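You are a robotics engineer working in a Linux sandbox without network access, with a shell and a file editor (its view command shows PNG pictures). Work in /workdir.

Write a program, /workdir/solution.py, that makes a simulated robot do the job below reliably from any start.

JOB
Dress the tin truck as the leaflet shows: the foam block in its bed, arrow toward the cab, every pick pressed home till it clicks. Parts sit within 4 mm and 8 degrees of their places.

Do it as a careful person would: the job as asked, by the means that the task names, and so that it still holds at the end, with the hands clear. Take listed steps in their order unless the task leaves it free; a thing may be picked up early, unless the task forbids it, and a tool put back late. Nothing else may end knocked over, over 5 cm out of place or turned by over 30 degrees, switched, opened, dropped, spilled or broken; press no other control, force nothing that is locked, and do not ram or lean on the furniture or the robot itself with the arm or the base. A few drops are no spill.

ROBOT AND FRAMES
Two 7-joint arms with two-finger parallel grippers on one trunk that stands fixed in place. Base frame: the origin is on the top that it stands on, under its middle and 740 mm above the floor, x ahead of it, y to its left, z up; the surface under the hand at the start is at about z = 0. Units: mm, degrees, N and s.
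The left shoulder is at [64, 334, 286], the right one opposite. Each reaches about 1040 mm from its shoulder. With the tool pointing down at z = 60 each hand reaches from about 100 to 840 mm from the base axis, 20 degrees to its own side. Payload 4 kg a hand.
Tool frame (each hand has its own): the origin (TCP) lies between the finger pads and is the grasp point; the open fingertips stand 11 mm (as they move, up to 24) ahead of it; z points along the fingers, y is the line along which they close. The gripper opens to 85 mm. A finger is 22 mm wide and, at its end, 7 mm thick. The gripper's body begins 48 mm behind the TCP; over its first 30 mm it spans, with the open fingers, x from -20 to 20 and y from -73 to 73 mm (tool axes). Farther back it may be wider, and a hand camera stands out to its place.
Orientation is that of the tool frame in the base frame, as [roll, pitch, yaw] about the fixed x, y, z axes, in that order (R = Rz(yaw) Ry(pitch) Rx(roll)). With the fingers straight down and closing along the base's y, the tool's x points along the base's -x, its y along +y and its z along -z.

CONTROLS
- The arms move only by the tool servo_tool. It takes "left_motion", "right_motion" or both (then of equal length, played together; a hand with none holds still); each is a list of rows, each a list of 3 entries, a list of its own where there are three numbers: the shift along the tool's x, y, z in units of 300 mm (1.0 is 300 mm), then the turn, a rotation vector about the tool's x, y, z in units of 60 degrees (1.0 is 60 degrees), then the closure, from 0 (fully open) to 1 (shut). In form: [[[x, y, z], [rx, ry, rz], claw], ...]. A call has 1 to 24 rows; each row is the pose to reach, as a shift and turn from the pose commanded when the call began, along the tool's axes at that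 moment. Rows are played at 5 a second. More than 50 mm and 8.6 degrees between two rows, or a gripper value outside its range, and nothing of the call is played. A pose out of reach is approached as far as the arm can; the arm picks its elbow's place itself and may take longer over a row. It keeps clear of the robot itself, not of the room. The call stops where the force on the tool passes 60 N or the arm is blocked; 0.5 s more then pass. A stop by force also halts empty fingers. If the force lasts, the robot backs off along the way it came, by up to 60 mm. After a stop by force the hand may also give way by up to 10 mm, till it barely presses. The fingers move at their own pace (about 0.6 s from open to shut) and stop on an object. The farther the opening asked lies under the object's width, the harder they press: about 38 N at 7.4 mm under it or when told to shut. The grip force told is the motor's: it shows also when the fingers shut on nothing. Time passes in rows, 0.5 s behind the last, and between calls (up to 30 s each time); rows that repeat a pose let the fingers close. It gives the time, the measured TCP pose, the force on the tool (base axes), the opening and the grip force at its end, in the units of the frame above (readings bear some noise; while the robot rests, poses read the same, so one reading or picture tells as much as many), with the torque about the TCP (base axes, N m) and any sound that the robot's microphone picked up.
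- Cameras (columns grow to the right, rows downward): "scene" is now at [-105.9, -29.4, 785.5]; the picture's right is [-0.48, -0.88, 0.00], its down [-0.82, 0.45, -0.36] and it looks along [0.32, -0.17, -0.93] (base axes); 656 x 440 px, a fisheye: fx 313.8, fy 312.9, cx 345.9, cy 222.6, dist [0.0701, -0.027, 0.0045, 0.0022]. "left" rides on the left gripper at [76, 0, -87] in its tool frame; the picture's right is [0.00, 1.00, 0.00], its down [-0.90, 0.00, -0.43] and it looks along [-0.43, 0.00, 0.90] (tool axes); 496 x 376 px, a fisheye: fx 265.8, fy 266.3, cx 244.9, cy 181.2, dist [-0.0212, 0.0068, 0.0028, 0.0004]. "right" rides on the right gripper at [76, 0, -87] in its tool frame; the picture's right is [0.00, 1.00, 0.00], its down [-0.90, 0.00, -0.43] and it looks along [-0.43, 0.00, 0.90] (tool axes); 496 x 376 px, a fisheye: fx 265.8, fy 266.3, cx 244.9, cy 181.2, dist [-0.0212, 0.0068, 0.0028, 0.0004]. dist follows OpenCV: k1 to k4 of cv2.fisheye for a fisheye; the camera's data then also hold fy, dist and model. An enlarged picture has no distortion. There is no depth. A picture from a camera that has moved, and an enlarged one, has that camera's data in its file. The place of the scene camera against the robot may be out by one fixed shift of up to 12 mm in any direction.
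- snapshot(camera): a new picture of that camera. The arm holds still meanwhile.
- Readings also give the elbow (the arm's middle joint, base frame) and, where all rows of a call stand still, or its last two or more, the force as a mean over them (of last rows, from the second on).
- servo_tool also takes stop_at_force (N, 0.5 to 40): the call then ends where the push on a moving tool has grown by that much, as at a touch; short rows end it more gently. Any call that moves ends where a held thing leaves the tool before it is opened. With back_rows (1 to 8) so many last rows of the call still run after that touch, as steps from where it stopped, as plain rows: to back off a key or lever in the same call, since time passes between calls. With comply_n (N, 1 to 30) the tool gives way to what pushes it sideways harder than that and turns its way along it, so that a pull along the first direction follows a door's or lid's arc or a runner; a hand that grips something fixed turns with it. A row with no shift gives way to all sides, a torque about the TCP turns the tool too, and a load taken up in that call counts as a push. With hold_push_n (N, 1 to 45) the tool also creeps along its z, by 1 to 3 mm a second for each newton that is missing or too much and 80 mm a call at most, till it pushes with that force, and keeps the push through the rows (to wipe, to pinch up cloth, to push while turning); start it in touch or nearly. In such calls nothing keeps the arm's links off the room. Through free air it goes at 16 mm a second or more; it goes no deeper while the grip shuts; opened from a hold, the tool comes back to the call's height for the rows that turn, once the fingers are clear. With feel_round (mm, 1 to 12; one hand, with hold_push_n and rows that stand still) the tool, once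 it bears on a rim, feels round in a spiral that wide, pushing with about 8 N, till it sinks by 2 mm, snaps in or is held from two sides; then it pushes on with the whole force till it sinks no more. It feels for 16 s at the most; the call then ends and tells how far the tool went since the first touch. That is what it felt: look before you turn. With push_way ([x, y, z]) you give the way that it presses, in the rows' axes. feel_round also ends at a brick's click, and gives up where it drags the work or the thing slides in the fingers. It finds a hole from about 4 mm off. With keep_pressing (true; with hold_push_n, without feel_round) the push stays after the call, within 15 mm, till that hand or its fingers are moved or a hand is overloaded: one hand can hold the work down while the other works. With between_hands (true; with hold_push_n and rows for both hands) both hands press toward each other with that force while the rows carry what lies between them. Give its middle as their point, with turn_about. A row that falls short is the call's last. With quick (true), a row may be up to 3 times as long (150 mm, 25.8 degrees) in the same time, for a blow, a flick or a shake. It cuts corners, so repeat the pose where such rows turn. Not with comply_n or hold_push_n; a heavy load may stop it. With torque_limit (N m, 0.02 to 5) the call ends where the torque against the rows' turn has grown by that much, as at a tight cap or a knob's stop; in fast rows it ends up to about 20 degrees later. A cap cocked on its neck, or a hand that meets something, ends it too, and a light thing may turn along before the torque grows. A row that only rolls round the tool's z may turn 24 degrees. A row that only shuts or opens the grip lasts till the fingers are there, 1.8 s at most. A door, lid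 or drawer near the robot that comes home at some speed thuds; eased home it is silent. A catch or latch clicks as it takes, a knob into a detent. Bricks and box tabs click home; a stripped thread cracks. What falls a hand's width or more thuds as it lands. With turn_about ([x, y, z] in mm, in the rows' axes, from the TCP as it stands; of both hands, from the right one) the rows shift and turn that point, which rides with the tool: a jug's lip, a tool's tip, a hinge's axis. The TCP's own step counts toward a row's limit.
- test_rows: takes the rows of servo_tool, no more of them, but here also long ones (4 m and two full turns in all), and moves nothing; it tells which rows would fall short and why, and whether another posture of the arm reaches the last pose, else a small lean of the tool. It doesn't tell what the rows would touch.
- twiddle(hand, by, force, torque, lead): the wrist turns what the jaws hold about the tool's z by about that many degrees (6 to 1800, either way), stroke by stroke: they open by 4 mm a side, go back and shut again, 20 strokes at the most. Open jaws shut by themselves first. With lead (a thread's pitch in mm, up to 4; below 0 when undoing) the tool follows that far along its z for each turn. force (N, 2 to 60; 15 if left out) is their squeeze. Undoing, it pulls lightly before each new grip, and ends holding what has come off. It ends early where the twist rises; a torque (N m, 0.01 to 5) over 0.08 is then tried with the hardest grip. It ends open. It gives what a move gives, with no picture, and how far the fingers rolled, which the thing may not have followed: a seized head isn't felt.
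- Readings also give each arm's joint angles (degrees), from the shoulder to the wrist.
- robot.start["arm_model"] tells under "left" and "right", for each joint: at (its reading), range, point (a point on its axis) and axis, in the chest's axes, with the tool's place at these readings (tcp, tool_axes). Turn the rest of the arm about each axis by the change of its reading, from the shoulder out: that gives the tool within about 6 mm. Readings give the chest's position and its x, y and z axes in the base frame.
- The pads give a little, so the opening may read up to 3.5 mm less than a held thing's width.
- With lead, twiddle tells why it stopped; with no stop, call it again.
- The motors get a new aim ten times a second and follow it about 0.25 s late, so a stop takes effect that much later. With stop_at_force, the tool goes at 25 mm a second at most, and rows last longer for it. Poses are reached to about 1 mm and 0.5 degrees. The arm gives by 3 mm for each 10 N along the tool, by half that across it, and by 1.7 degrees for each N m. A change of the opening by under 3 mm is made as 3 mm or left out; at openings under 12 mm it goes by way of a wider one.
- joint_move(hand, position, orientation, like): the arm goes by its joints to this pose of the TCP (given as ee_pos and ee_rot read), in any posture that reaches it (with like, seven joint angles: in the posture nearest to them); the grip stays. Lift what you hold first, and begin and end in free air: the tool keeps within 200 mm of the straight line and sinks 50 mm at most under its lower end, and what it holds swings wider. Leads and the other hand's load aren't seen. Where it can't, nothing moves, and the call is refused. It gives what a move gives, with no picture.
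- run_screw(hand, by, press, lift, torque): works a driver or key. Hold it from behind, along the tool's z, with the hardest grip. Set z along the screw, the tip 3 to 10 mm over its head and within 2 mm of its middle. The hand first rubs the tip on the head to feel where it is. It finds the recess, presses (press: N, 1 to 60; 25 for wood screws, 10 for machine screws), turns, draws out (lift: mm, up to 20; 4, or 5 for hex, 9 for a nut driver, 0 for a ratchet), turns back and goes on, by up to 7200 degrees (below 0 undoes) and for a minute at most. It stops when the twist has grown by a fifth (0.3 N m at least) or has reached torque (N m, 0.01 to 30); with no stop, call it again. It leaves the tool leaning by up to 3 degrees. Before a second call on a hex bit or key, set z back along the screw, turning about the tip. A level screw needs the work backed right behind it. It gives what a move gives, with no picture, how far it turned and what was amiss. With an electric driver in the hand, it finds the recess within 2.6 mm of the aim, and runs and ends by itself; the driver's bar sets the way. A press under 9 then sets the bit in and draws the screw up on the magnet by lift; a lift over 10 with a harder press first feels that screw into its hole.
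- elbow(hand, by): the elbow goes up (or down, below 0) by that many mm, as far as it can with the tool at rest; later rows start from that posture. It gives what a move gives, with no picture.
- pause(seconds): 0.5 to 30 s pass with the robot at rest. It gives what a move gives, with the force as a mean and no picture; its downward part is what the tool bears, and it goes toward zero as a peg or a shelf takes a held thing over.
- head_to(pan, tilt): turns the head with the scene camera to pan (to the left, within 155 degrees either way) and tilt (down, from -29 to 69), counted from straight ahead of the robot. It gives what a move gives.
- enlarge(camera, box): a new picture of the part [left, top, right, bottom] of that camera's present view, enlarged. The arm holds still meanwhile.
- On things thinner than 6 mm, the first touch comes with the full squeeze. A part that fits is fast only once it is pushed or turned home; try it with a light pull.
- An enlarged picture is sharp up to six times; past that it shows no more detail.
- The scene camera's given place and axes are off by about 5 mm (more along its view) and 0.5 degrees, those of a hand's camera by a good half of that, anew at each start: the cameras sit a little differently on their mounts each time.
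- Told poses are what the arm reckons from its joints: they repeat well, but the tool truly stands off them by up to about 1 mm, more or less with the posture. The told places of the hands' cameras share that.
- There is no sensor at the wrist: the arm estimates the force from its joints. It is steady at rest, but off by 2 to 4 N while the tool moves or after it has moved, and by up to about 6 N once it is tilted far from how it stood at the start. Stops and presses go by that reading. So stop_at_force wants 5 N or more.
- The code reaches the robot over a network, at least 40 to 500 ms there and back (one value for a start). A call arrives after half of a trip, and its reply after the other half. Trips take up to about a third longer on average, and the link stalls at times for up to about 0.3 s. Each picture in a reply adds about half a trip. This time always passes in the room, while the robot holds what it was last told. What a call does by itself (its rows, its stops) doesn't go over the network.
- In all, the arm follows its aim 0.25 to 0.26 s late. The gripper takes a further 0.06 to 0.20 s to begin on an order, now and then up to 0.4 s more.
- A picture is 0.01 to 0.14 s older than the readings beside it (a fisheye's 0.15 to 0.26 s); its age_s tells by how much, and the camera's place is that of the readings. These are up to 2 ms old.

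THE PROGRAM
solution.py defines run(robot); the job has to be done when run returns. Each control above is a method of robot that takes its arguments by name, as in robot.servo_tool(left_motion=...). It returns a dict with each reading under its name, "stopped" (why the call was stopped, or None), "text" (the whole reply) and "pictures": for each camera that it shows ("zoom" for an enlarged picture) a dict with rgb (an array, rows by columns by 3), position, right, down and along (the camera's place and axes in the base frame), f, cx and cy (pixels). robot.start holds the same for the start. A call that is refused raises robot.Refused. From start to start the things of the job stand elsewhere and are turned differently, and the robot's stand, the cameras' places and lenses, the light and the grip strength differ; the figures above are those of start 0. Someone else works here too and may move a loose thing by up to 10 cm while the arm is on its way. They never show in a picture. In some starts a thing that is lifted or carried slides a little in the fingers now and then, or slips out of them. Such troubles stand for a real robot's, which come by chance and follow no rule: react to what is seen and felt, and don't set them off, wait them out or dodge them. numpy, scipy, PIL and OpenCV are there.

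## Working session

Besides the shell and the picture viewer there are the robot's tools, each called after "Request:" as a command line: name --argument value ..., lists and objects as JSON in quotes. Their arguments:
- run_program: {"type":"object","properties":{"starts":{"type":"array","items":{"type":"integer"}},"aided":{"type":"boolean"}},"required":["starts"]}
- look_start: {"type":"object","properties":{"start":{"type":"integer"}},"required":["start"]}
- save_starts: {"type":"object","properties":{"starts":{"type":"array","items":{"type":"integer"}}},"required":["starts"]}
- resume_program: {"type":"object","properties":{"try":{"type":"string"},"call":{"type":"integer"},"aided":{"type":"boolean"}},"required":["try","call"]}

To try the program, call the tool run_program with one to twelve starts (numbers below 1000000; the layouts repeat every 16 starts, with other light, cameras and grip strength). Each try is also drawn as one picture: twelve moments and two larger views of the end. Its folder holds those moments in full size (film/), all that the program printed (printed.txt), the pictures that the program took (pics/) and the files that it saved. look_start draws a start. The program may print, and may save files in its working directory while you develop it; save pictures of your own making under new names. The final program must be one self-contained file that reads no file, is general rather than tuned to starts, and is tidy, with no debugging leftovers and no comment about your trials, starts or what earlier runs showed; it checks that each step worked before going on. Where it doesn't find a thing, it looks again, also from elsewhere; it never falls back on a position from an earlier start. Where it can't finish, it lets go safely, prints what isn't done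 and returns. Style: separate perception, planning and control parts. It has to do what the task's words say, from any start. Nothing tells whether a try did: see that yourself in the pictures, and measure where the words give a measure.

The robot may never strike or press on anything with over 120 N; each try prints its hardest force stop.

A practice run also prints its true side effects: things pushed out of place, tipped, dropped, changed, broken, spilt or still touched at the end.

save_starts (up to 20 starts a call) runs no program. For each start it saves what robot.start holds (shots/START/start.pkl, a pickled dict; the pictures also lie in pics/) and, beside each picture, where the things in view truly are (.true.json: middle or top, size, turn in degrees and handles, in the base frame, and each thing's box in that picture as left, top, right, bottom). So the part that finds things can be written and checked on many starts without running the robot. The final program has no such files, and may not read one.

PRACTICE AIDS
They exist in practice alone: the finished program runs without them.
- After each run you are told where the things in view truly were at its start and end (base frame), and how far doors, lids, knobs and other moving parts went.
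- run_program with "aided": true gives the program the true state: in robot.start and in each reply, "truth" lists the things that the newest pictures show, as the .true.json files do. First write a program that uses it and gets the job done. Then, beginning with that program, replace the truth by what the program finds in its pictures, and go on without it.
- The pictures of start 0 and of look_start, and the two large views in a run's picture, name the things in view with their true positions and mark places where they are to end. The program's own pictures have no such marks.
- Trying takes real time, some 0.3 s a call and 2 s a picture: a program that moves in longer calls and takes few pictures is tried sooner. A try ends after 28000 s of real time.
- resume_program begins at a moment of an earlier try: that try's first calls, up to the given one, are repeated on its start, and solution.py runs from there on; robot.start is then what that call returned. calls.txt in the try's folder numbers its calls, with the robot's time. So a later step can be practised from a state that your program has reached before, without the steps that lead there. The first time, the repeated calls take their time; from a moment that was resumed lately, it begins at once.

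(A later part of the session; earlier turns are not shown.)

```bash
cd /workdir && wc -l src/* && cat src/00_head.py src/10_geometry.py src/20_robot.py src/30_things.py
```

```text
    32 src/00_head.py
    93 src/10_geometry.py
    91 src/20_robot.py
   152 src/30_things.py
   161 src/40_picture.py
   250 src/42_large.py
   238 src/44_picks.py
    69 src/46_scene.py
   176 src/50_world.py
   105 src/52_views.py
   276 src/54_grips.py
   130 src/60_control.py
    64 src/62_moves.py
   178 src/70_looking.py
   108 src/72_foam.py
   245 src/74_planting.py
    63 src/80_job.py
  2431 total
"""Dress the tin truck: the foam block goes into the bed, then twelve picks are pressed into it.

Parts: geometry, models of the robot and the things, perception, planning, control, and the job.
"""
import contextlib
import functools
from dataclasses import dataclass, field, replace

import cv2
import numpy as np
from scipy.optimize import least_squares
from scipy.sparse.csgraph import dijkstra
from scipy.spatial.distance import cdist
from scipy.spatial.transform import Rotation

cv2.setNumThreads(1)


class Setback(Exception):
    """A step did not work; it may be tried again."""


class NoWay(Setback):
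    """The planner found no way."""


class Lost(Setback):
    """A pick is not where it was thought to be."""

    def __init__(self, message, spot):
        super().__init__(message)
        self.spot = spot
# =============================================================================
# Geometry: poses are 4 x 4 matrices (or stacks of them), in mm and degrees
# =============================================================================

X, Y, Z = np.eye(3)


def unit(v):
    v = np.asarray(v, float)
    return v / np.maximum(np.linalg.norm(v, axis=-1, keepdims=True), 1e-12)


def pose(rotation=np.eye(3), position=(0, 0, 0)):
    rotation, position = np.asarray(rotation, float), np.asarray(position, float)
    out = np.zeros(np.broadcast_shapes(rotation.shape[:-2], position.shape[:-1]) + (4, 4))
    out[..., :3, :3], out[..., :3, 3], out[..., 3, 3] = rotation, position, 1
    return out


def shift(position):
    return pose(position=position)


def turn(axis, degrees):
    vector = unit(axis) * np.asarray(degrees, float)[..., None]
    matrix = Rotation.from_rotvec(vector.reshape(-1, 3), degrees=True).as_matrix()
    return pose(matrix.reshape(vector.shape[:-1] + (3, 3)))


def nudge(step):
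    """The small motion given by a shift and a rotation vector."""
    return pose(Rotation.from_rotvec(step[3:6], degrees=True).as_matrix(), step[:3])


def upright(x, y, yaw, z=0.0):
    return shift(np.stack(np.broadcast_arrays(x, y, z), -1)) @ turn(Z, yaw)


def inverse(frame):
    back = np.swapaxes(frame[..., :3, :3], -1, -2)
    return pose(back, -(back @ frame[..., :3, 3:])[..., 0])


def place(frame, points):
    """Points given in `frame`, in the frame's parent."""
    points = np.asarray(points, float)
    if points.ndim == 1:
        return frame[..., :3, :3] @ points + frame[..., :3, 3]
    return points @ np.swapaxes(frame[..., :3, :3], -1, -2) + frame[..., None, :3, 3]


def place_balls(frame, balls):
    centres = place(frame, balls[:, :3])
    return np.concatenate([centres, np.broadcast_to(balls[:, 3:], centres.shape[:-1] + (1,))], -1)


def frame_along(axis, origin, x_hint=X):
    """A frame whose z is `axis` and whose x is as near to `x_hint` as can be."""
    z = unit(axis)
    y = unit(np.cross(z, np.asarray(x_hint, float) + 1e-6 * np.array([0.3, 0.9, 0.5])))
    return pose(np.stack([np.cross(y, z), y, z], -1), origin)


def yaw_of(frame):
    return np.degrees(np.arctan2(frame[..., 1, 0], frame[..., 0, 0]))


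def angle_between(a, b):
    return np.degrees(np.arccos(np.clip(np.sum(unit(a) * unit(b), -1), -1, 1)))


def apart(a, b):
    """Distance and angle between two poses."""
    trace = np.sum(a[..., :3, :3] * b[..., :3, :3], (-1, -2))
    return (np.linalg.norm(a[..., :3, 3] - b[..., :3, 3], axis=-1),
            np.degrees(np.arccos(np.clip((trace - 1) / 2, -1, 1))))


def between(a, b, shares):
    """Poses on the straight way from a to b."""
    step, shares = inverse(a) @ b, np.asarray(shares, float)[:, None]
    vector = Rotation.from_matrix(step[:3, :3]).as_rotvec()
    return a @ pose(Rotation.from_rotvec(shares * vector).as_matrix(), shares * step[:3, 3])


def chain(start, end, radius, count):
    """Balls (x, y, z, radius) along a line."""
    centres = np.linspace(np.asarray(start, float), np.asarray(end, float), count, axis=-2)
    return np.concatenate([centres, np.full(centres.shape[:-1] + (1,), float(radius))], -1)


def grid(*axes):
    return np.stack(np.meshgrid(*axes, indexing="ij"), -1).reshape(-1, len(axes)).astype(float)
# =============================================================================
# Model of the robot
# =============================================================================

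HANDS = ("right", "left")
OTHER = {"left": "right", "right": "left"}
SHOULDER = {"left": np.array([60.0, 330.0, 286.0]), "right": np.array([60.0, -330.0, 286.0])}
JOINT_SIGN = {"left": np.array([-1, 1, 1, 1, 1, 1, 1.0]), "right": np.array([1, 1, -1, 1, -1, 1, -1.0])}
JOINT_LOW = np.array([-150, -126, -175, 14, -170, 12, -170.0])   # the arm is never stretched, the wrist never flipped
JOINT_HIGH = np.array([150, 126, 175, 145, 170, 117, 170.0])
UPPER_ARM, FOREARM, HAND_LENGTH = 420.8, 314.3, 309.5
FLANGE = turn(Z, 180.0)
FULL_GAP = 85.0
CAMERA_MOUNT = pose(np.array([[0, -0.9027, -0.4303], [1, 0, 0], [0, -0.4303, 0.9027]]), (76, 0, -87))
FINGER_ROW = 225                                                 # the fingers hide the picture below this row
FREE_VIEW_TILT = 14.0                                            # to the middle of the part above it
HAND_BULK = np.array([(0, 0, -20, 45), (0, 0, -85, 70), (70, 0, -125, 50), (0, 0, -170, 45.0)])
DETOUR_SPREAD = np.array([20, 20, 10, 25, 20, 20, 15.0])
PARKING = {"left": np.array([8, 10, 0, 75, 0, 90, 0.0]), "right": np.array([-55, 25, 0, 60, 0, 95, 0.0])}
WALL_Y = 430.0                                                   # a wall runs close behind the left shoulder
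ELBOW_BULK = 75.0
HEAD_MAST = np.vstack([chain((0, 0, 30), (10, 0, 130), 58, 3), chain((-15, 0, 170), (-160, 0, 760), 42, 12),
                       [(-125, 0, 800, 85)]])


def forward(hand, joints):
    """Tool pose, elbow and wrist for joint angles."""
    q = np.moveaxis(np.asarray(joints, float) * JOINT_SIGN[hand], -1, 0)
    elbow = shift(SHOULDER[hand]) @ turn(Z, q[0]) @ turn(Y, q[1]) @ turn(Z, q[2]) @ shift(Z * UPPER_ARM)
    wrist = elbow @ turn(Y, q[3]) @ shift(Z * FOREARM)
    tool = wrist @ turn(Z, q[4]) @ turn(Y, q[5]) @ turn(Z, q[6]) @ shift(Z * HAND_LENGTH) @ FLANGE
    return tool, elbow[..., :3, 3], wrist[..., :3, 3]


def posture(hand, tools):
    """Joint angles, elbow up, that reach the tool poses. Out of reach, the arm comes out stretched."""
    reach = tools[..., :3, 3] - HAND_LENGTH * tools[..., :3, 2] - SHOULDER[hand]
    length = np.linalg.norm(reach, axis=-1)
    bend = np.arccos(np.clip((length ** 2 - UPPER_ARM ** 2 - FOREARM ** 2) / (2 * UPPER_ARM * FOREARM), -1, 1))
    lean = np.arccos(reach[..., 2] / length) - np.arctan2(FOREARM * np.sin(bend), UPPER_ARM + FOREARM * np.cos(bend))
    heading = np.arctan2(reach[..., 1], reach[..., 0])
    wrist = inverse(turn(Z, np.degrees(heading)) @ turn(Y, np.degrees(lean + bend))) @ tools @ FLANGE
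    angles = [heading, lean, np.zeros_like(lean), bend, np.arctan2(wrist[..., 1, 2], wrist[..., 0, 2]),
              np.arccos(np.clip(wrist[..., 2, 2], -1, 1)), np.arctan2(wrist[..., 2, 1], -wrist[..., 2, 0])]
    return np.degrees(np.stack(angles, -1)) * JOINT_SIGN[hand]


def joint_room(joints):
    return np.minimum(joints - JOINT_LOW, JOINT_HIGH - joints).min(-1)


def fingertip(gap):
    """How far the fingertips stand ahead of the TCP."""
    return -33.2 + np.sqrt(57.2 ** 2 - (gap / 2 - 5.2) ** 2)


@functools.lru_cache(maxsize=None)
def hand_balls(gap):
    """The gripper with its camera as balls in the tool frame."""
    half, tip = gap / 2, fingertip(gap)
    crank = (0, 55 + 7 * min(1, gap / 45), -63 - 25 * gap / FULL_GAP)
    finger = np.vstack([
        grid([-10.5, 10.5], [half + 0.5, half + 6.5], [tip - 0.5], [0.5]),
        grid([-7.5, 0, 7.5], [half + 3.5], tip - np.array([3.5, 11, 20, 31]), [3.6]),
        grid([-2.5, 2.5], [half + 6.7], tip - np.array([12, 22, 33]), [6.6]),
        grid([-7, 7], [half + 8], [tip - 45], [8]),
        *(chain((x, half + 24, tip - 50), np.add(crank, (x, 0, 0)), 8.5, 4) for x in (-6, 6)),
        *(chain((x, half + 7, tip - 58), (x, 14, -76), 8, 3) for x in (-12, 12))])
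    body = np.vstack([grid([0], [-10, 10], [-62], [16]), grid([0], [-25, 0, 25], [-84], [19]),
                      grid([-20, 20], [-17, 17], [-116], [16]), chain((0, 0, -135), (0, 0, -200), 40, 3),
                      grid([-45], [-9, 9], [-96, -112], [15]), [(80, 0, -101, 20), (52, 0, -118, 10)],
                      grid([62], [-28, 0, 28], [-156], [22])])
    return np.vstack([finger, finger * (1, -1, 1, 1), body])


def arm_balls(hand, joints):
    """Tool pose, and the links from shoulder to gripper as balls."""
    tool, elbow, wrist = forward(hand, joints)
    shoulder = np.broadcast_to(SHOULDER[hand], elbow.shape)
    links = np.concatenate([chain(shoulder, elbow, 54, 7)[..., 1:, :], chain(elbow, wrist, 50, 6)[..., 1:, :],
                            chain(wrist, wrist + 80 * tool[..., :3, 2], 45, 3)[..., 1:, :]], -2)
    return tool, links


def column_balls(hand):
    return chain(SHOULDER[hand] * (1, 1, 0) + 20 * Z, SHOULDER[hand], 56, 7)


@functools.lru_cache(maxsize=None)
def parked_upper_arm(hand):
    return chain(SHOULDER[hand], forward(hand, PARKING[hand])[1], 60, 8)
# =============================================================================
# Models of the things. Boxes are rows (x0, x1, y0, y1, z0, z1) in the thing's own frame.
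# =============================================================================

class Outline:
    """Samples of a thing's silhouette.

    Each sample is the outermost point of a padded ellipsoid, in a direction across the line of sight that
    is set by an edge `along` and a `bearing` from it; `outward`, if given, tells which side is outside,
    and `face` moves the sample onto the nearer face of a board.
    """

    def __init__(self, *groups):
        samples = [sample for group in groups for sample in group]
        for key in samples[0]:
            setattr(self, key, np.array([sample[key] for sample in samples]))

    def contour(self, frames, eye):
        """The samples' places and outward directions, in the base frame, as seen from `eye`."""
        sight = unit(self.centre - place(inverse(frames), eye)[..., None, :])
        side = unit(np.cross(self.along, sight))
        side *= np.where((side * self.outward).sum(-1, keepdims=True) < 0, -1, 1)
        bearing = np.radians(self.bearing)[:, None]
        normal = side * np.cos(bearing) + np.cross(sight, side) * np.sin(bearing)
        points = (self.centre + self.radii * unit(self.radii * normal) + self.pad[:, None] * normal
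                  - self.face * np.sign(sight))
        return place(frames, points), normal @ np.swapaxes(frames[..., :3, :3], -1, -2)


def sample(part, colour, centre, slack, radii=0 * Z, pad=0.0, along=Z, bearing=0.0, outward=0 * Z, face=0 * Z):
    return dict(part=part, colour=colour, centre=centre, slack=slack, radii=radii, pad=pad, along=along,
                bearing=bearing, outward=outward, face=face)


def stem_samples(colour, heights, radius=2.5):
    return [sample("stem", colour, z * Z, 0.25, pad=radius, bearing=bearing) for z in heights for bearing in (0, 180)]


def foot_samples(colour, length, radius=2.5, collar=(7, 7, 0.7), height=0):
    """The pointed stem and the collar's underside."""
    return (stem_samples(colour, np.linspace(7.5 - length, -3, 7), radius)
            + [sample("stem", colour, (1.7 - length) * Z, 0.4, pad=1.0, bearing=bearing) for bearing in (0, 180, 270)]
            + [sample("stem", colour, height * Z, 0.4, radii=collar, bearing=bearing) for bearing in (5, 175, 215, 325)])


def head_samples(colour, height, radii, pad, slack):
    return [sample("head", colour, height * Z, slack, radii, pad, bearing=bearing) for bearing in range(0, 360, 15)]


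def polygon_samples(colour, corners, normal, spacing, slack, **shape):
    """The edges of a flat polygon whose corners run anticlockwise about `normal`."""
    corners, samples = np.array(corners, float), []
    for a, b in zip(corners, np.roll(corners, -1, 0)):
        count, along = max(1, round(np.linalg.norm(b - a) / spacing)), unit(b - a)
        samples += [sample("head", colour, a + (b - a) * (k + 0.5) / count, slack, along=along,
                           outward=np.cross(along, normal), **shape) for k in range(count)]
    return samples


def block_outline(colour, box):
    x0, x1, y0, y1, z0, z1 = box
    corners = [(x, y, (z0 + z1) / 2) for x, y in ((x0, y0), (x1, y0), (x1, y1), (x0, y1))]
    return Outline(polygon_samples(colour, corners, Z, 14, 1.0, radii=(z1 - z0) / 2 * Z))


@dataclass(eq=False)
class Kind:
    """A kind of pick. Its frame lies under the collar, z toward the head, x along a blade or board."""
    name: str
    colour: str
    foot: float           # length of the stem under the collar
    head: float           # height of the head's middle
    top: float
    girth: float          # the head's thickness between the fingers
    span: float           # the head's width
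    flat: bool
    outline: Outline
    balls: np.ndarray
    bare: list            # heights at which the bare stem can be pinched
    stem_share: float = 0.5    # how much the stem counts in recognising it

    @property
    def tip(self):
        return -self.foot * Z


def foot_balls(length):
    return np.vstack([chain((2 - length) * Z, -3 * Z, 2.5, 6), [(0, 0, 4, 6.5)]])


def blossom(colour):
    outline = Outline(foot_samples("stem", 28), head_samples(colour, 27, (3, 3, 0), 16.8, 2.5))
    balls = np.vstack([foot_balls(28), [(0, 0, 19.5, 22.5)]])
    return Kind(colour + " blossom", colour, 28, 19.5, 42, 45, 45, False, outline, balls, [-20, -15])


def pumpkin(colour, radius, bottom, top):
    middle, half = (bottom + top) / 2, (top - bottom) / 2
    core = radius - half + 0.8
    outline = Outline(foot_samples("stem", 24), head_samples(colour, middle, (core, core, 0), half, 1.0))
    ring = (turn(Z, np.arange(0, 360, 45.0))[:, :3, 0] * (radius - half) + middle * Z)
    balls = np.vstack([foot_balls(24), np.column_stack([ring, np.full(8, half)]), chain(top * Z, (top + 8) * Z, 3, 3)])
    return Kind(colour + " pumpkin", colour, 24, middle, top, 2 * radius, 2 * radius, False, outline, balls, [-18, -13])


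def leaf(colour, base):
    edge = [(3, 0), (11, 10), (16, 24), (15, 38), (10, 52), (3, 64)]
    corners = [(x, 0, base + z) for x, z in edge] + [(-x, 0, base + z) for x, z in edge[::-1]]
    paint = "stem" if colour == "green" else colour
    outline = Outline(foot_samples("stem", 28), stem_samples("stem", np.arange(13, base - 3, 6), 2.25),
                      polygon_samples(paint, corners, -Y, 6, 3.0))
    blade = [(x * side, 0, base + z, 4) for x, z in ((11, 10), (17, 22), (17, 34), (12, 47), (5, 58), (6, 28))
             for side in (-1, 1)]
    balls = np.vstack([foot_balls(28), chain(13 * Z, (base + 63) * Z, 2.5, (base + 50) // 7), blade])
    return Kind(colour + " leaf", paint, 28, base + 30, base + 65, 8, 36, True, outline, balls,
                [-20, -14, *range(base - 12, 21, -7)])


def sign():
    corners = [(-32, 0, 69), (32, 0, 69), (32, 0, 93), (-32, 0, 93)]
    outline = Outline(foot_samples("dowel", 24, 2.25, (4.5, 4.5, 4.5), 3), stem_samples("dowel", np.arange(12, 62, 7), 2.25),
                      polygon_samples("black", corners, -Y, 7, 0.6, face=2.5 * Y))
    balls = np.vstack([foot_balls(24), chain(12 * Z, 66 * Z, 2.5, 8), grid(range(-30, 31, 12), [0], [71, 81, 91], [3])])
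    return Kind("sign", "black", 24, 81, 94, 5, 36, True, outline, balls, [-14, 24, 36, 48], 0.3)


ORANGE, PURPLE, YELLOW = blossom("orange"), blossom("purple"), blossom("yellow")
CREAM, PINK = pumpkin("cream", 25, 5, 43), pumpkin("pink", 28, 5, 47.5)
RED, GREEN, SIGN = leaf("red", 51), leaf("green", 93), sign()

# The leaflet's steps: which pick goes into which hole of the foam (x toward the cab, z from its foot).
LEAFLET = [(ORANGE, (31, -45, 85)), (ORANGE, (-21, 45, 85)), (PURPLE, (-21, -45, 85)), (PURPLE, (31, 45, 85)),
           (YELLOW, (-67, 0, 85)), (CREAM, (-13, 0, 112)), (PINK, (51, 0, 112)),
           (RED, (-65, -43, 85)), (RED, (-65, 43, 85)), (GREEN, (70, -45, 85)), (GREEN, (70, 45, 85)),
           (SIGN, (18, 12, 112))]
SEARCH_ORDER = [PURPLE, PINK, YELLOW, ORANGE, CREAM, RED, GREEN, SIGN]    # the plainest colours first
HOLES = np.array([hole for _, hole in LEAFLET], float)
RING_RADIUS = 6.8

FOAM_BOXES = np.array([(-81, 81, -53.5, 53.5, 0, 85), (-39, 81, -19, 19, 85, 112.0)])
LONG_RACK = np.array([(-210, 210, -30, 30, 0, 34.0)])
SQUARE_RACK = np.array([(-100, 100, -62.5, 62.5, 0, 34.0)])
RACKS = {"long rack": (LONG_RACK, grid(np.linspace(-187.5, 187.5, 6), [0], [34])),
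         "square rack": (SQUARE_RACK, grid([-75, 0, 75], [-37.5, 37.5], [34]))}    # boxes and holes
TRUCK_BOXES = np.array([
    (-217.5, -48, -62, 62, 40, 126), (-48, 66, -65, 65, 40, 214), (66, 206, -62, 62, 40, 150),
    (196, 217.5, -85, 85, 34, 60), (-85, 72, -92, 92, 34, 46),
    (-206, -80, -93.5, 93.5, 36, 100), (70, 200, -93.5, 93.5, 36, 105),
    *((x - 26, x + 26, y - 13, y + 13, 0, 40) for x in (-142, 133) for y in (-78, 78))], float)
BED_FLOOR = np.array([-131.0, 0, 46])
BED_RIM = dict(rear=-216.0, front=-55.0, side=60.5, height=124.0)
EASEL_BOXES = np.array([(-200, -12 * step, -212, 212, 0, 27 * (step + 1)) for step in range(10)], float)
```

```bash
cd /workdir && cat src/46_scene.py src/50_world.py src/52_views.py
```

```text
# =============================================================================
# Perception: what is known about the table
# =============================================================================

BOXES = {"truck": TRUCK_BOXES, "easel": EASEL_BOXES, "foam": FOAM_BOXES,
         **{name: boxes for name, (boxes, _) in RACKS.items()}}
UNSURVEYED = np.array([(-300, 800, -1100, 400, 0, 270.0)])


class Scene:
    """The frames of the large things, the loose picks, and the picks that are home."""

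    def __init__(self):
        self.table, self.frames, self.loose, self.home, self.loaded = None, {}, [], {}, False

    def read_survey(self, pictures):
        """Find the large things; gives the names of those that are still missing."""
        self.table = find_table(pictures)
        found = {"truck": find_truck(pictures, self.table), "foam": find_foam(pictures), "easel": find_easel(pictures),
                 **{name: find_rack(pictures, boxes[0]) for name, (boxes, _) in RACKS.items()}}
        self.frames.update({name: frame for name, frame in found.items() if frame is not None})
        return [name for name in BOXES if name not in self.frames]

    def move_foam(self, foam):
        """Note a new place of the foam; the truck and the picks in the foam go with it."""
        if self.loaded:
            moved = foam @ inverse(self.frames["foam"]) @ self.frames["truck"]
            self.frames["truck"] = upright(*moved[:2, 3], yaw_of(moved))
        self.frames["foam"] = foam

    def hole(self, index):
        return self.frames["foam"] @ shift(HOLES[index])

    def free_holes(self):
        return [index for index in range(len(HOLES)) if index not in self.home]

    def missing(self):
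        """The kinds of the picks that are neither home nor known to lie about."""
        kinds = [LEAFLET[index][0] for index in self.free_holes()]
        for pick in self.loose:
            if pick.kind in kinds:
                kinds.remove(pick.kind)
        return kinds

    def fixtures(self):
        """Everything but the arms and the loose picks."""
        boxes = {name: (frame, BOXES[name]) for name, frame in self.frames.items()}
        balls = {"mast": HEAD_MAST, **{hand + " column": column_balls(hand) for hand in HANDS},
                 **{f"home {index}": place_balls(self.hole(index), kind.balls) for index, kind in self.home.items()}}
        return World(boxes if self.table is not None else {"unsurveyed": (np.eye(4), UNSURVEYED)}, balls)

    def world(self, spared=None):
        loose = {f"loose {k}": pick.balls for k, pick in enumerate(self.loose) if pick is not spared}
        return self.fixtures().plus(**loose)

    def seats(self):
        """The frames of all holes in which a loose pick may stand."""
        racks = [self.frames[name] @ shift(hole) for name, (_, holes) in RACKS.items() if name in self.frames
                 for hole in holes]
        return racks + [self.hole(index) @ shift(5 * Z) for index in self.free_holes() if self.loaded]

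    def plausible(self, point):
        """Whether a part of a loose pick can be there."""
        return (over_table(self.table, *point[:2], -45)
                and self.fixtures().without(*RACKS).room(np.array([[*point, 0]]), table=False) > -3)

    def find(self, kinds, pictures, drift, spared=None):
        known = [pick for pick in self.loose if pick is not spared]
        return find_picks(kinds, pictures, self.fixtures(), self.seats(), self.plausible, drift, known)
# =============================================================================
# Planning: obstacles and routes
# =============================================================================

ROLLS = np.arange(0, 360, 15.0)


class World:
    """What the arms must keep clear of: the table, the wall, and named groups of boxes and balls."""

    def __init__(self, boxes=(), balls=()):
        self.boxes, self.balls = dict(boxes), dict(balls)    # name: (frame, boxes) and name: balls

    def without(self, *names):
        return World(*({name: item for name, item in group.items() if name not in names}
                       for group in (self.boxes, self.balls)))

    def split(self):
        """The world without its loose picks, and the loose picks alone."""
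        loose = {name: balls for name, balls in self.balls.items() if name.startswith("loose")}
        return self.without(*loose), World(balls=loose)

    def plus(self, **balls):
        return World(self.boxes, {**self.balls, **balls})

    def gaps(self, balls, enough=60.0, table=True):
        """Each ball's distance to the nearest obstacle, up to `enough`."""
        flat = balls.reshape(-1, 4).astype(np.float32)
        points, radius = flat[:, :3], flat[:, 3]
        gap = np.minimum(WALL_Y - points[:, 1], radius + enough)
        if table:
            gap = np.minimum(gap, points[:, 2])
        reach = (radius + enough) ** 2
        for frame, boxes in self.boxes.values():
            local = place(inverse(frame), points).astype(np.float32)
            near = np.flatnonzero(outside_box(local, boxes[:, 0::2].min(0), boxes[:, 1::2].max(0)) < reach)
            for box in boxes:
                gap[near] = np.minimum(gap[near], box_distance(local[near], box[0::2], box[1::2]))
        for group in self.balls.values():
            low, high = (group[:, :3] - group[:, 3:]).min(0), (group[:, :3] + group[:, 3:]).max(0)
            near = np.flatnonzero(outside_box(points, low, high) < reach)
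            for part in np.array_split(near, len(near) // 8000 + 1):
                gap[part] = np.minimum(gap[part], (cdist(points[part], group[:, :3]) - group[:, 3]).min(1))
        return (gap - radius).reshape(balls.shape[:-1])

    def room(self, balls, enough=60.0, table=True):
        return self.gaps(balls, enough, table).min(-1)

    def headroom(self, balls):
        """How far the lowest of the balls is above the table or the rack under it."""
        floor = np.zeros(balls.shape[:-1])
        for frame, (box,) in (self.boxes[name] for name in RACKS if name in self.boxes):
            floor[(np.abs(place(inverse(frame), balls[..., :3])[..., :2]) < box[[1, 3]]).all(-1)] = box[5] + 1
        return (balls[..., 2] - balls[..., 3] - floor).min(-1)

    def depth(self, origins, rays):
        """How far rays run before they meet a box or a ball."""
        origins = np.broadcast_to(origins, rays.shape)
        depth = np.full(rays.shape[:-1], np.inf)
        for frame, boxes in self.boxes.values():
            start, along = place(inverse(frame), origins)[..., None, :], (rays @ frame[:3, :3])[..., None, :] + 1e-9
            low, high = (boxes[:, 0::2] - start) / along, (boxes[:, 1::2] - start) / along
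            enter, leave = np.minimum(low, high).max(-1), np.maximum(low, high).min(-1)
            depth = np.minimum(depth, np.where((enter < leave) & (enter > 0), enter, np.inf).min(-1))
        for balls in self.balls.values():
            depth = np.minimum(depth, ball_depth(balls, origins, rays))
        return depth


def ball_depth(balls, origins, rays):
    """How far rays run before they meet a ball; balls round a ray's origin don't count."""
    centres = balls[:, :3]
    along = rays @ centres.T - (origins * rays).sum(-1, keepdims=True)
    outside = ((centres ** 2).sum(1) - balls[:, 3] ** 2 - 2 * origins @ centres.T
               + (origins * origins).sum(-1, keepdims=True))
    meets = (along > 0) & (outside > 0) & (along ** 2 > outside)
    return np.where(meets, along - np.sqrt(np.abs(along ** 2 - outside)), np.inf).min(-1)


def outside_box(points, low, high):
    """Squared distance of points from a box."""
    over = points - np.clip(points, low.astype(points.dtype), high.astype(points.dtype))
    return np.einsum("ij,ij->i", over, over)


def box_distance(points, low, high):
    over = np.maximum(low - points, points - high)
    return np.linalg.norm(np.maximum(over, 0), axis=1) + np.minimum(over.max(1), 0)


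def ball_room(some, others):
    """Distance between two sets of balls, for stacks of them."""
    a, b = some[..., :3], others[..., :3]
    square = (a * a).sum(-1)[..., :, None] + (b * b).sum(-1)[..., None, :] - 2 * a @ np.swapaxes(b, -1, -2)
    return (np.sqrt(np.maximum(square, 0)) - some[..., :, None, 3] - others[..., None, :, 3]).min((-1, -2))


def link_room(world, hand, joints):
    """Room round the arm's links, and between the gripper and the arms."""
    tool, links = arm_balls(hand, joints)
    bulk = place_balls(tool, HAND_BULK)
    return np.min([world.without(hand + " column").room(links), WALL_Y - ELBOW_BULK - links[..., 5, 1],
                   ball_room(bulk, links[..., :5, :]) + 10, ball_room(links[..., 9:, :], column_balls(hand)) + 10,
                   ball_room(np.concatenate([links, bulk], -2), parked_upper_arm(OTHER[hand])) - 10], 0)


def reachable(world, hand, tools, joint_margin=4.0, link_margin=15.0):
    """Which tool poses the arm can take, and its joint angles there."""
    joints = posture(hand, tools)
    wrist = tools[..., :3, 3] - HAND_LENGTH * tools[..., :3, 2] - SHOULDER[hand]
    good = np.array((joint_room(joints) > joint_margin) & (np.hypot(wrist[..., 0], wrist[..., 1]) > 90))
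    good[good] = link_room(world, hand, joints[good]) > link_margin
    return good, joints


def effort(start, joints):
    """Roughly the seconds that it takes from one posture to another."""
    change = np.abs(joints - start)
    return (change.max(-1) + 0.3 * change.sum(-1)) / 60


def posture_cost(joints):
    return 0.1 * np.maximum(0, 20 - joint_room(joints)) + 0.05 * np.maximum(0, np.abs(joints[..., 0]) - 85)


def waypoints(hand, start, goal):
    """Postures by which a detour may lead: over and behind its ends, and scattered round the straight way."""
    ends = np.array([start, goal])
    tools = forward(hand, ends)[0]
    near = posture(hand, np.array([shift(rise * Z) @ tools @ shift(-back * Z)
                                   for rise in (0, 70, 150, 240) for back in (0, 60)][1:]))
    random = np.random.default_rng(0)
    shares = np.clip(random.uniform(-0.15, 1.15, (900, 7)), 0, 1)
    far = start + (goal - start) * shares + random.normal(size=shares.shape) * DETOUR_SPREAD
    joints = np.vstack([*near, far])
    return joints[joint_room(joints) > 3]


def plan_route(world, hand, start, goal, balls, margin=30.0):
    """The corners of a free way between two postures; `balls` are the gripper and its load."""
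    def has_room(joints):
        wanted = np.minimum(first + 0.5 * np.abs(joints - start).max(1), last + 0.5 * np.abs(joints - goal).max(1))
        return room(joints) >= np.minimum(margin, wanted - 3)

    def room(joints):
        tools = forward(hand, joints)[0]
        return np.minimum(world.room(place_balls(tools, balls), margin + 1), link_room(world, hand, joints))

    def leg(a, b, step):
        return np.linspace(nodes[a], nodes[b], int(np.abs(nodes[a] - nodes[b]).max() / step) + 2)

    @functools.lru_cache(maxsize=None)
    def is_free(a, b):
        joints = leg(a, b, 2.5)
        return all(has_room(joints[k::4]).all() for k in (1, 3, 0, 2) if k < len(joints))

    nodes = np.array([start, goal])
    first, last = room(nodes)
    if last < 0:
        raise NoWay(f"no room for the {hand} arm at its goal")
    if not is_free(0, 1):
        vias = waypoints(hand, start, goal)
        nodes = np.vstack([nodes, vias[has_room(vias)][:160]])
    lengths = effort(nodes[:, None], nodes) + 0.5
    for _ in range(700):
        onward, legs, node = dijkstra(lengths, indices=1, return_predecessors=True)[1], [], 0
        while onward[node] >= 0:
            legs.append((node, onward[node]))
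            node = onward[node]
        blocked = next((ends for ends in legs if not is_free(*ends)), None)
        if not legs:
            break
        if blocked is None:
            return nodes[[end for _, end in legs]]
        lengths[blocked] = lengths[blocked[::-1]] = np.inf
    raise NoWay(f"no free way for the {hand} arm")
# =============================================================================
# Planning: where to look from
# =============================================================================

SURVEY = [("left", 500, -80), ("left", 500, 160), ("left", 210, 150), ("right", 160, -760), ("right", 160, -540),
          ("right", 470, -760), ("right", 470, -540), ("right", 500, -310), ("right", 240, -310), ("right", 150, -90)]
SURVEY_HEIGHT, SURVEY_BOX = 510.0, (130, 0, 360, 230)


def directions_round(leans, step=30):
    """Unit vectors that lean from the vertical by these angles, to all sides."""
    return np.vstack([(turn(Z, np.arange(0, 360, step if lean else 360.0)) @ turn(Y, lean))[:, :3, 2]
                      for lean in leans])


def eyes_round(spot, leans, distances, step=30):
    return np.vstack([spot + distance * directions_round(leans, step) for distance in distances])


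def looking_poses(spot, eyes):
    """For each eye, the tool poses at all rolls whose camera sees `spot` in the free part of its picture."""
    frames = frame_along(spot - eyes, eyes)[:, None] @ turn(Z, ROLLS)
    return frames @ inverse(CAMERA_MOUNT @ turn(X, FREE_VIEW_TILT))


def best_pose(world, hand, start, tools, costs, balls, margin=25.0, spot=None):
    """The cheapest of the tool poses that is free and within reach, with its cost; else (None, inf).

    With a `spot`, the arm must also leave its own camera's view of that spot free.
    """
    tools, costs = tools.reshape(-1, 4, 4), np.broadcast_to(costs, tools.shape[:-2]).ravel()
    joints = posture(hand, tools)
    costs = costs + 0.8 * effort(start, joints) + posture_cost(joints)
    order = np.argsort(costs)
    order = order[np.isfinite(costs[order]) & (joint_room(joints[order]) > 8)]
    for part in np.array_split(order, len(order) // 60 + 1):
        part = part[reachable(world, hand, tools[part], 8.0, 25.0)[0]]
        part = part[world.room(place_balls(tools[part], balls)) > margin]
        if spot is not None and len(part):
            sights = sight_balls((tools[part] @ CAMERA_MOUNT)[:, :3, 3], spot)
            part = part[ball_room(sights, arm_balls(hand, joints[part])[1]) > 0]
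        if len(part):
            return tools[part[0]], costs[part[0]]
    return None, np.inf


def sight_balls(eyes, spot):
    """The cone of view from each eye to a spot, as balls."""
    balls = chain(eyes, np.broadcast_to(spot, eyes.shape), 0, 10)
    balls[..., 3] = np.linspace(0, 90, 10)
    return balls


def hidden_share(world, eyes, points):
    """For each eye, the share of the points that something hides."""
    offsets = points - eyes[:, None]
    return (world.depth(eyes[:, None], unit(offsets)) < np.linalg.norm(offsets, axis=-1) - 3).mean(1)


def sameness(spot, eyes, earlier, enough):
    """For each eye, from 0 to 1, how much its line of sight repeats one of the earlier eyes'."""
    angles = [angle_between(eyes - spot, eye - spot) for eye in earlier] + [np.full(len(eyes), 90.0)]
    return np.clip(1 - np.min(np.minimum(angles, 180 - np.array(angles)), 0) / enough, 0, 1)


def pick_view_costs(world, pick, eyes, earlier):
    """How badly each eye would show a pick that was seen from the `earlier` ones."""
    kind, sights = pick.kind, unit(pick.middle - eyes)
    stem = place(pick.frame, kind.outline.centre[kind.outline.part == "stem"][::2])
    head = pick.balls[kind.balls[:, 3] > 10]
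    costs = (9 * hidden_share(world.plus(head=head) if len(head) else world, eyes, stem)
             + 3 * hidden_share(world, eyes, place(pick.frame, np.outer([kind.head, kind.top], Z)))
             + 9 * sameness(pick.middle, eyes, earlier, 55) + 4 * (sights @ pick.frame[:3, 2]) ** 2
             + 0.008 * np.linalg.norm(pick.middle - eyes, axis=1))
    if kind.flat:
        costs += 8 * np.maximum(0, 0.6 - np.abs(sights @ pick.frame[:3, 1]))
    return costs


def backdrop_costs(world, table, kind, eyes, stems):
    """For each eye, how badly the stem would stand out from what lies behind it."""
    rays = unit(stems - eyes[:, None])
    alike = World({name: item for name, item in world.boxes.items() if name in (RACKS if kind is SIGN else ["foam"])},
                  {name: item for name, item in world.balls.items() if name.startswith(("home", "loose"))})
    ends = stems + rays * (stems[..., 2:] / np.maximum(-rays[..., 2:], 1e-3))
    off_table = ~over_table(table, ends[..., 0], ends[..., 1], 10)
    return (8 * (alike.depth(stems, rays) < np.inf) + {SIGN: 5, CREAM: 2}.get(kind, 0) * off_table).mean(1)


def showing_poses(world, table, kind, grip, frame):
    """Tool poses near an insertion that show the hand's camera both the hole and the stem, with their costs."""
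    steps = np.arange(-135, 136, 22.5)
    shifts = grid(steps, steps, kind.foot + np.array([45, 70, 100, 130]))
    frames = shift(shifts) @ frame
    tools = frames @ grip.tool
    cameras, hole = tools @ CAMERA_MOUNT, frame[:3, 3]
    eyes, local = cameras[:, :3, 3], place(inverse(cameras), hole)
    ring = hole + 7 * directions_round([90], 60) + Z
    in_hand = World(balls={"hand": np.vstack([hand_balls(grip.width), place_balls(inverse(grip.tool), kind.balls)])})
    rays = unit(place(inverse(tools), ring) - CAMERA_MOUNT[:3, 3])
    blocked = (in_hand.depth(CAMERA_MOUNT[:3, 3], rays) < np.inf).mean(1) + hidden_share(world, eyes, ring)
    outside = (np.abs(local[:, :2]) > local[:, 2:] * (0.9, 0.68)).any(1)
    stems = place(frames, np.outer([-kind.foot, -kind.foot / 2, 0], Z))
    return tools, (8 * np.minimum(3 * blocked + outside, 1) + 0.06 * angle_between(eyes - hole, Z)
                   + 0.008 * np.linalg.norm(shifts, axis=1) + backdrop_costs(world, table, kind, eyes, stems))
```

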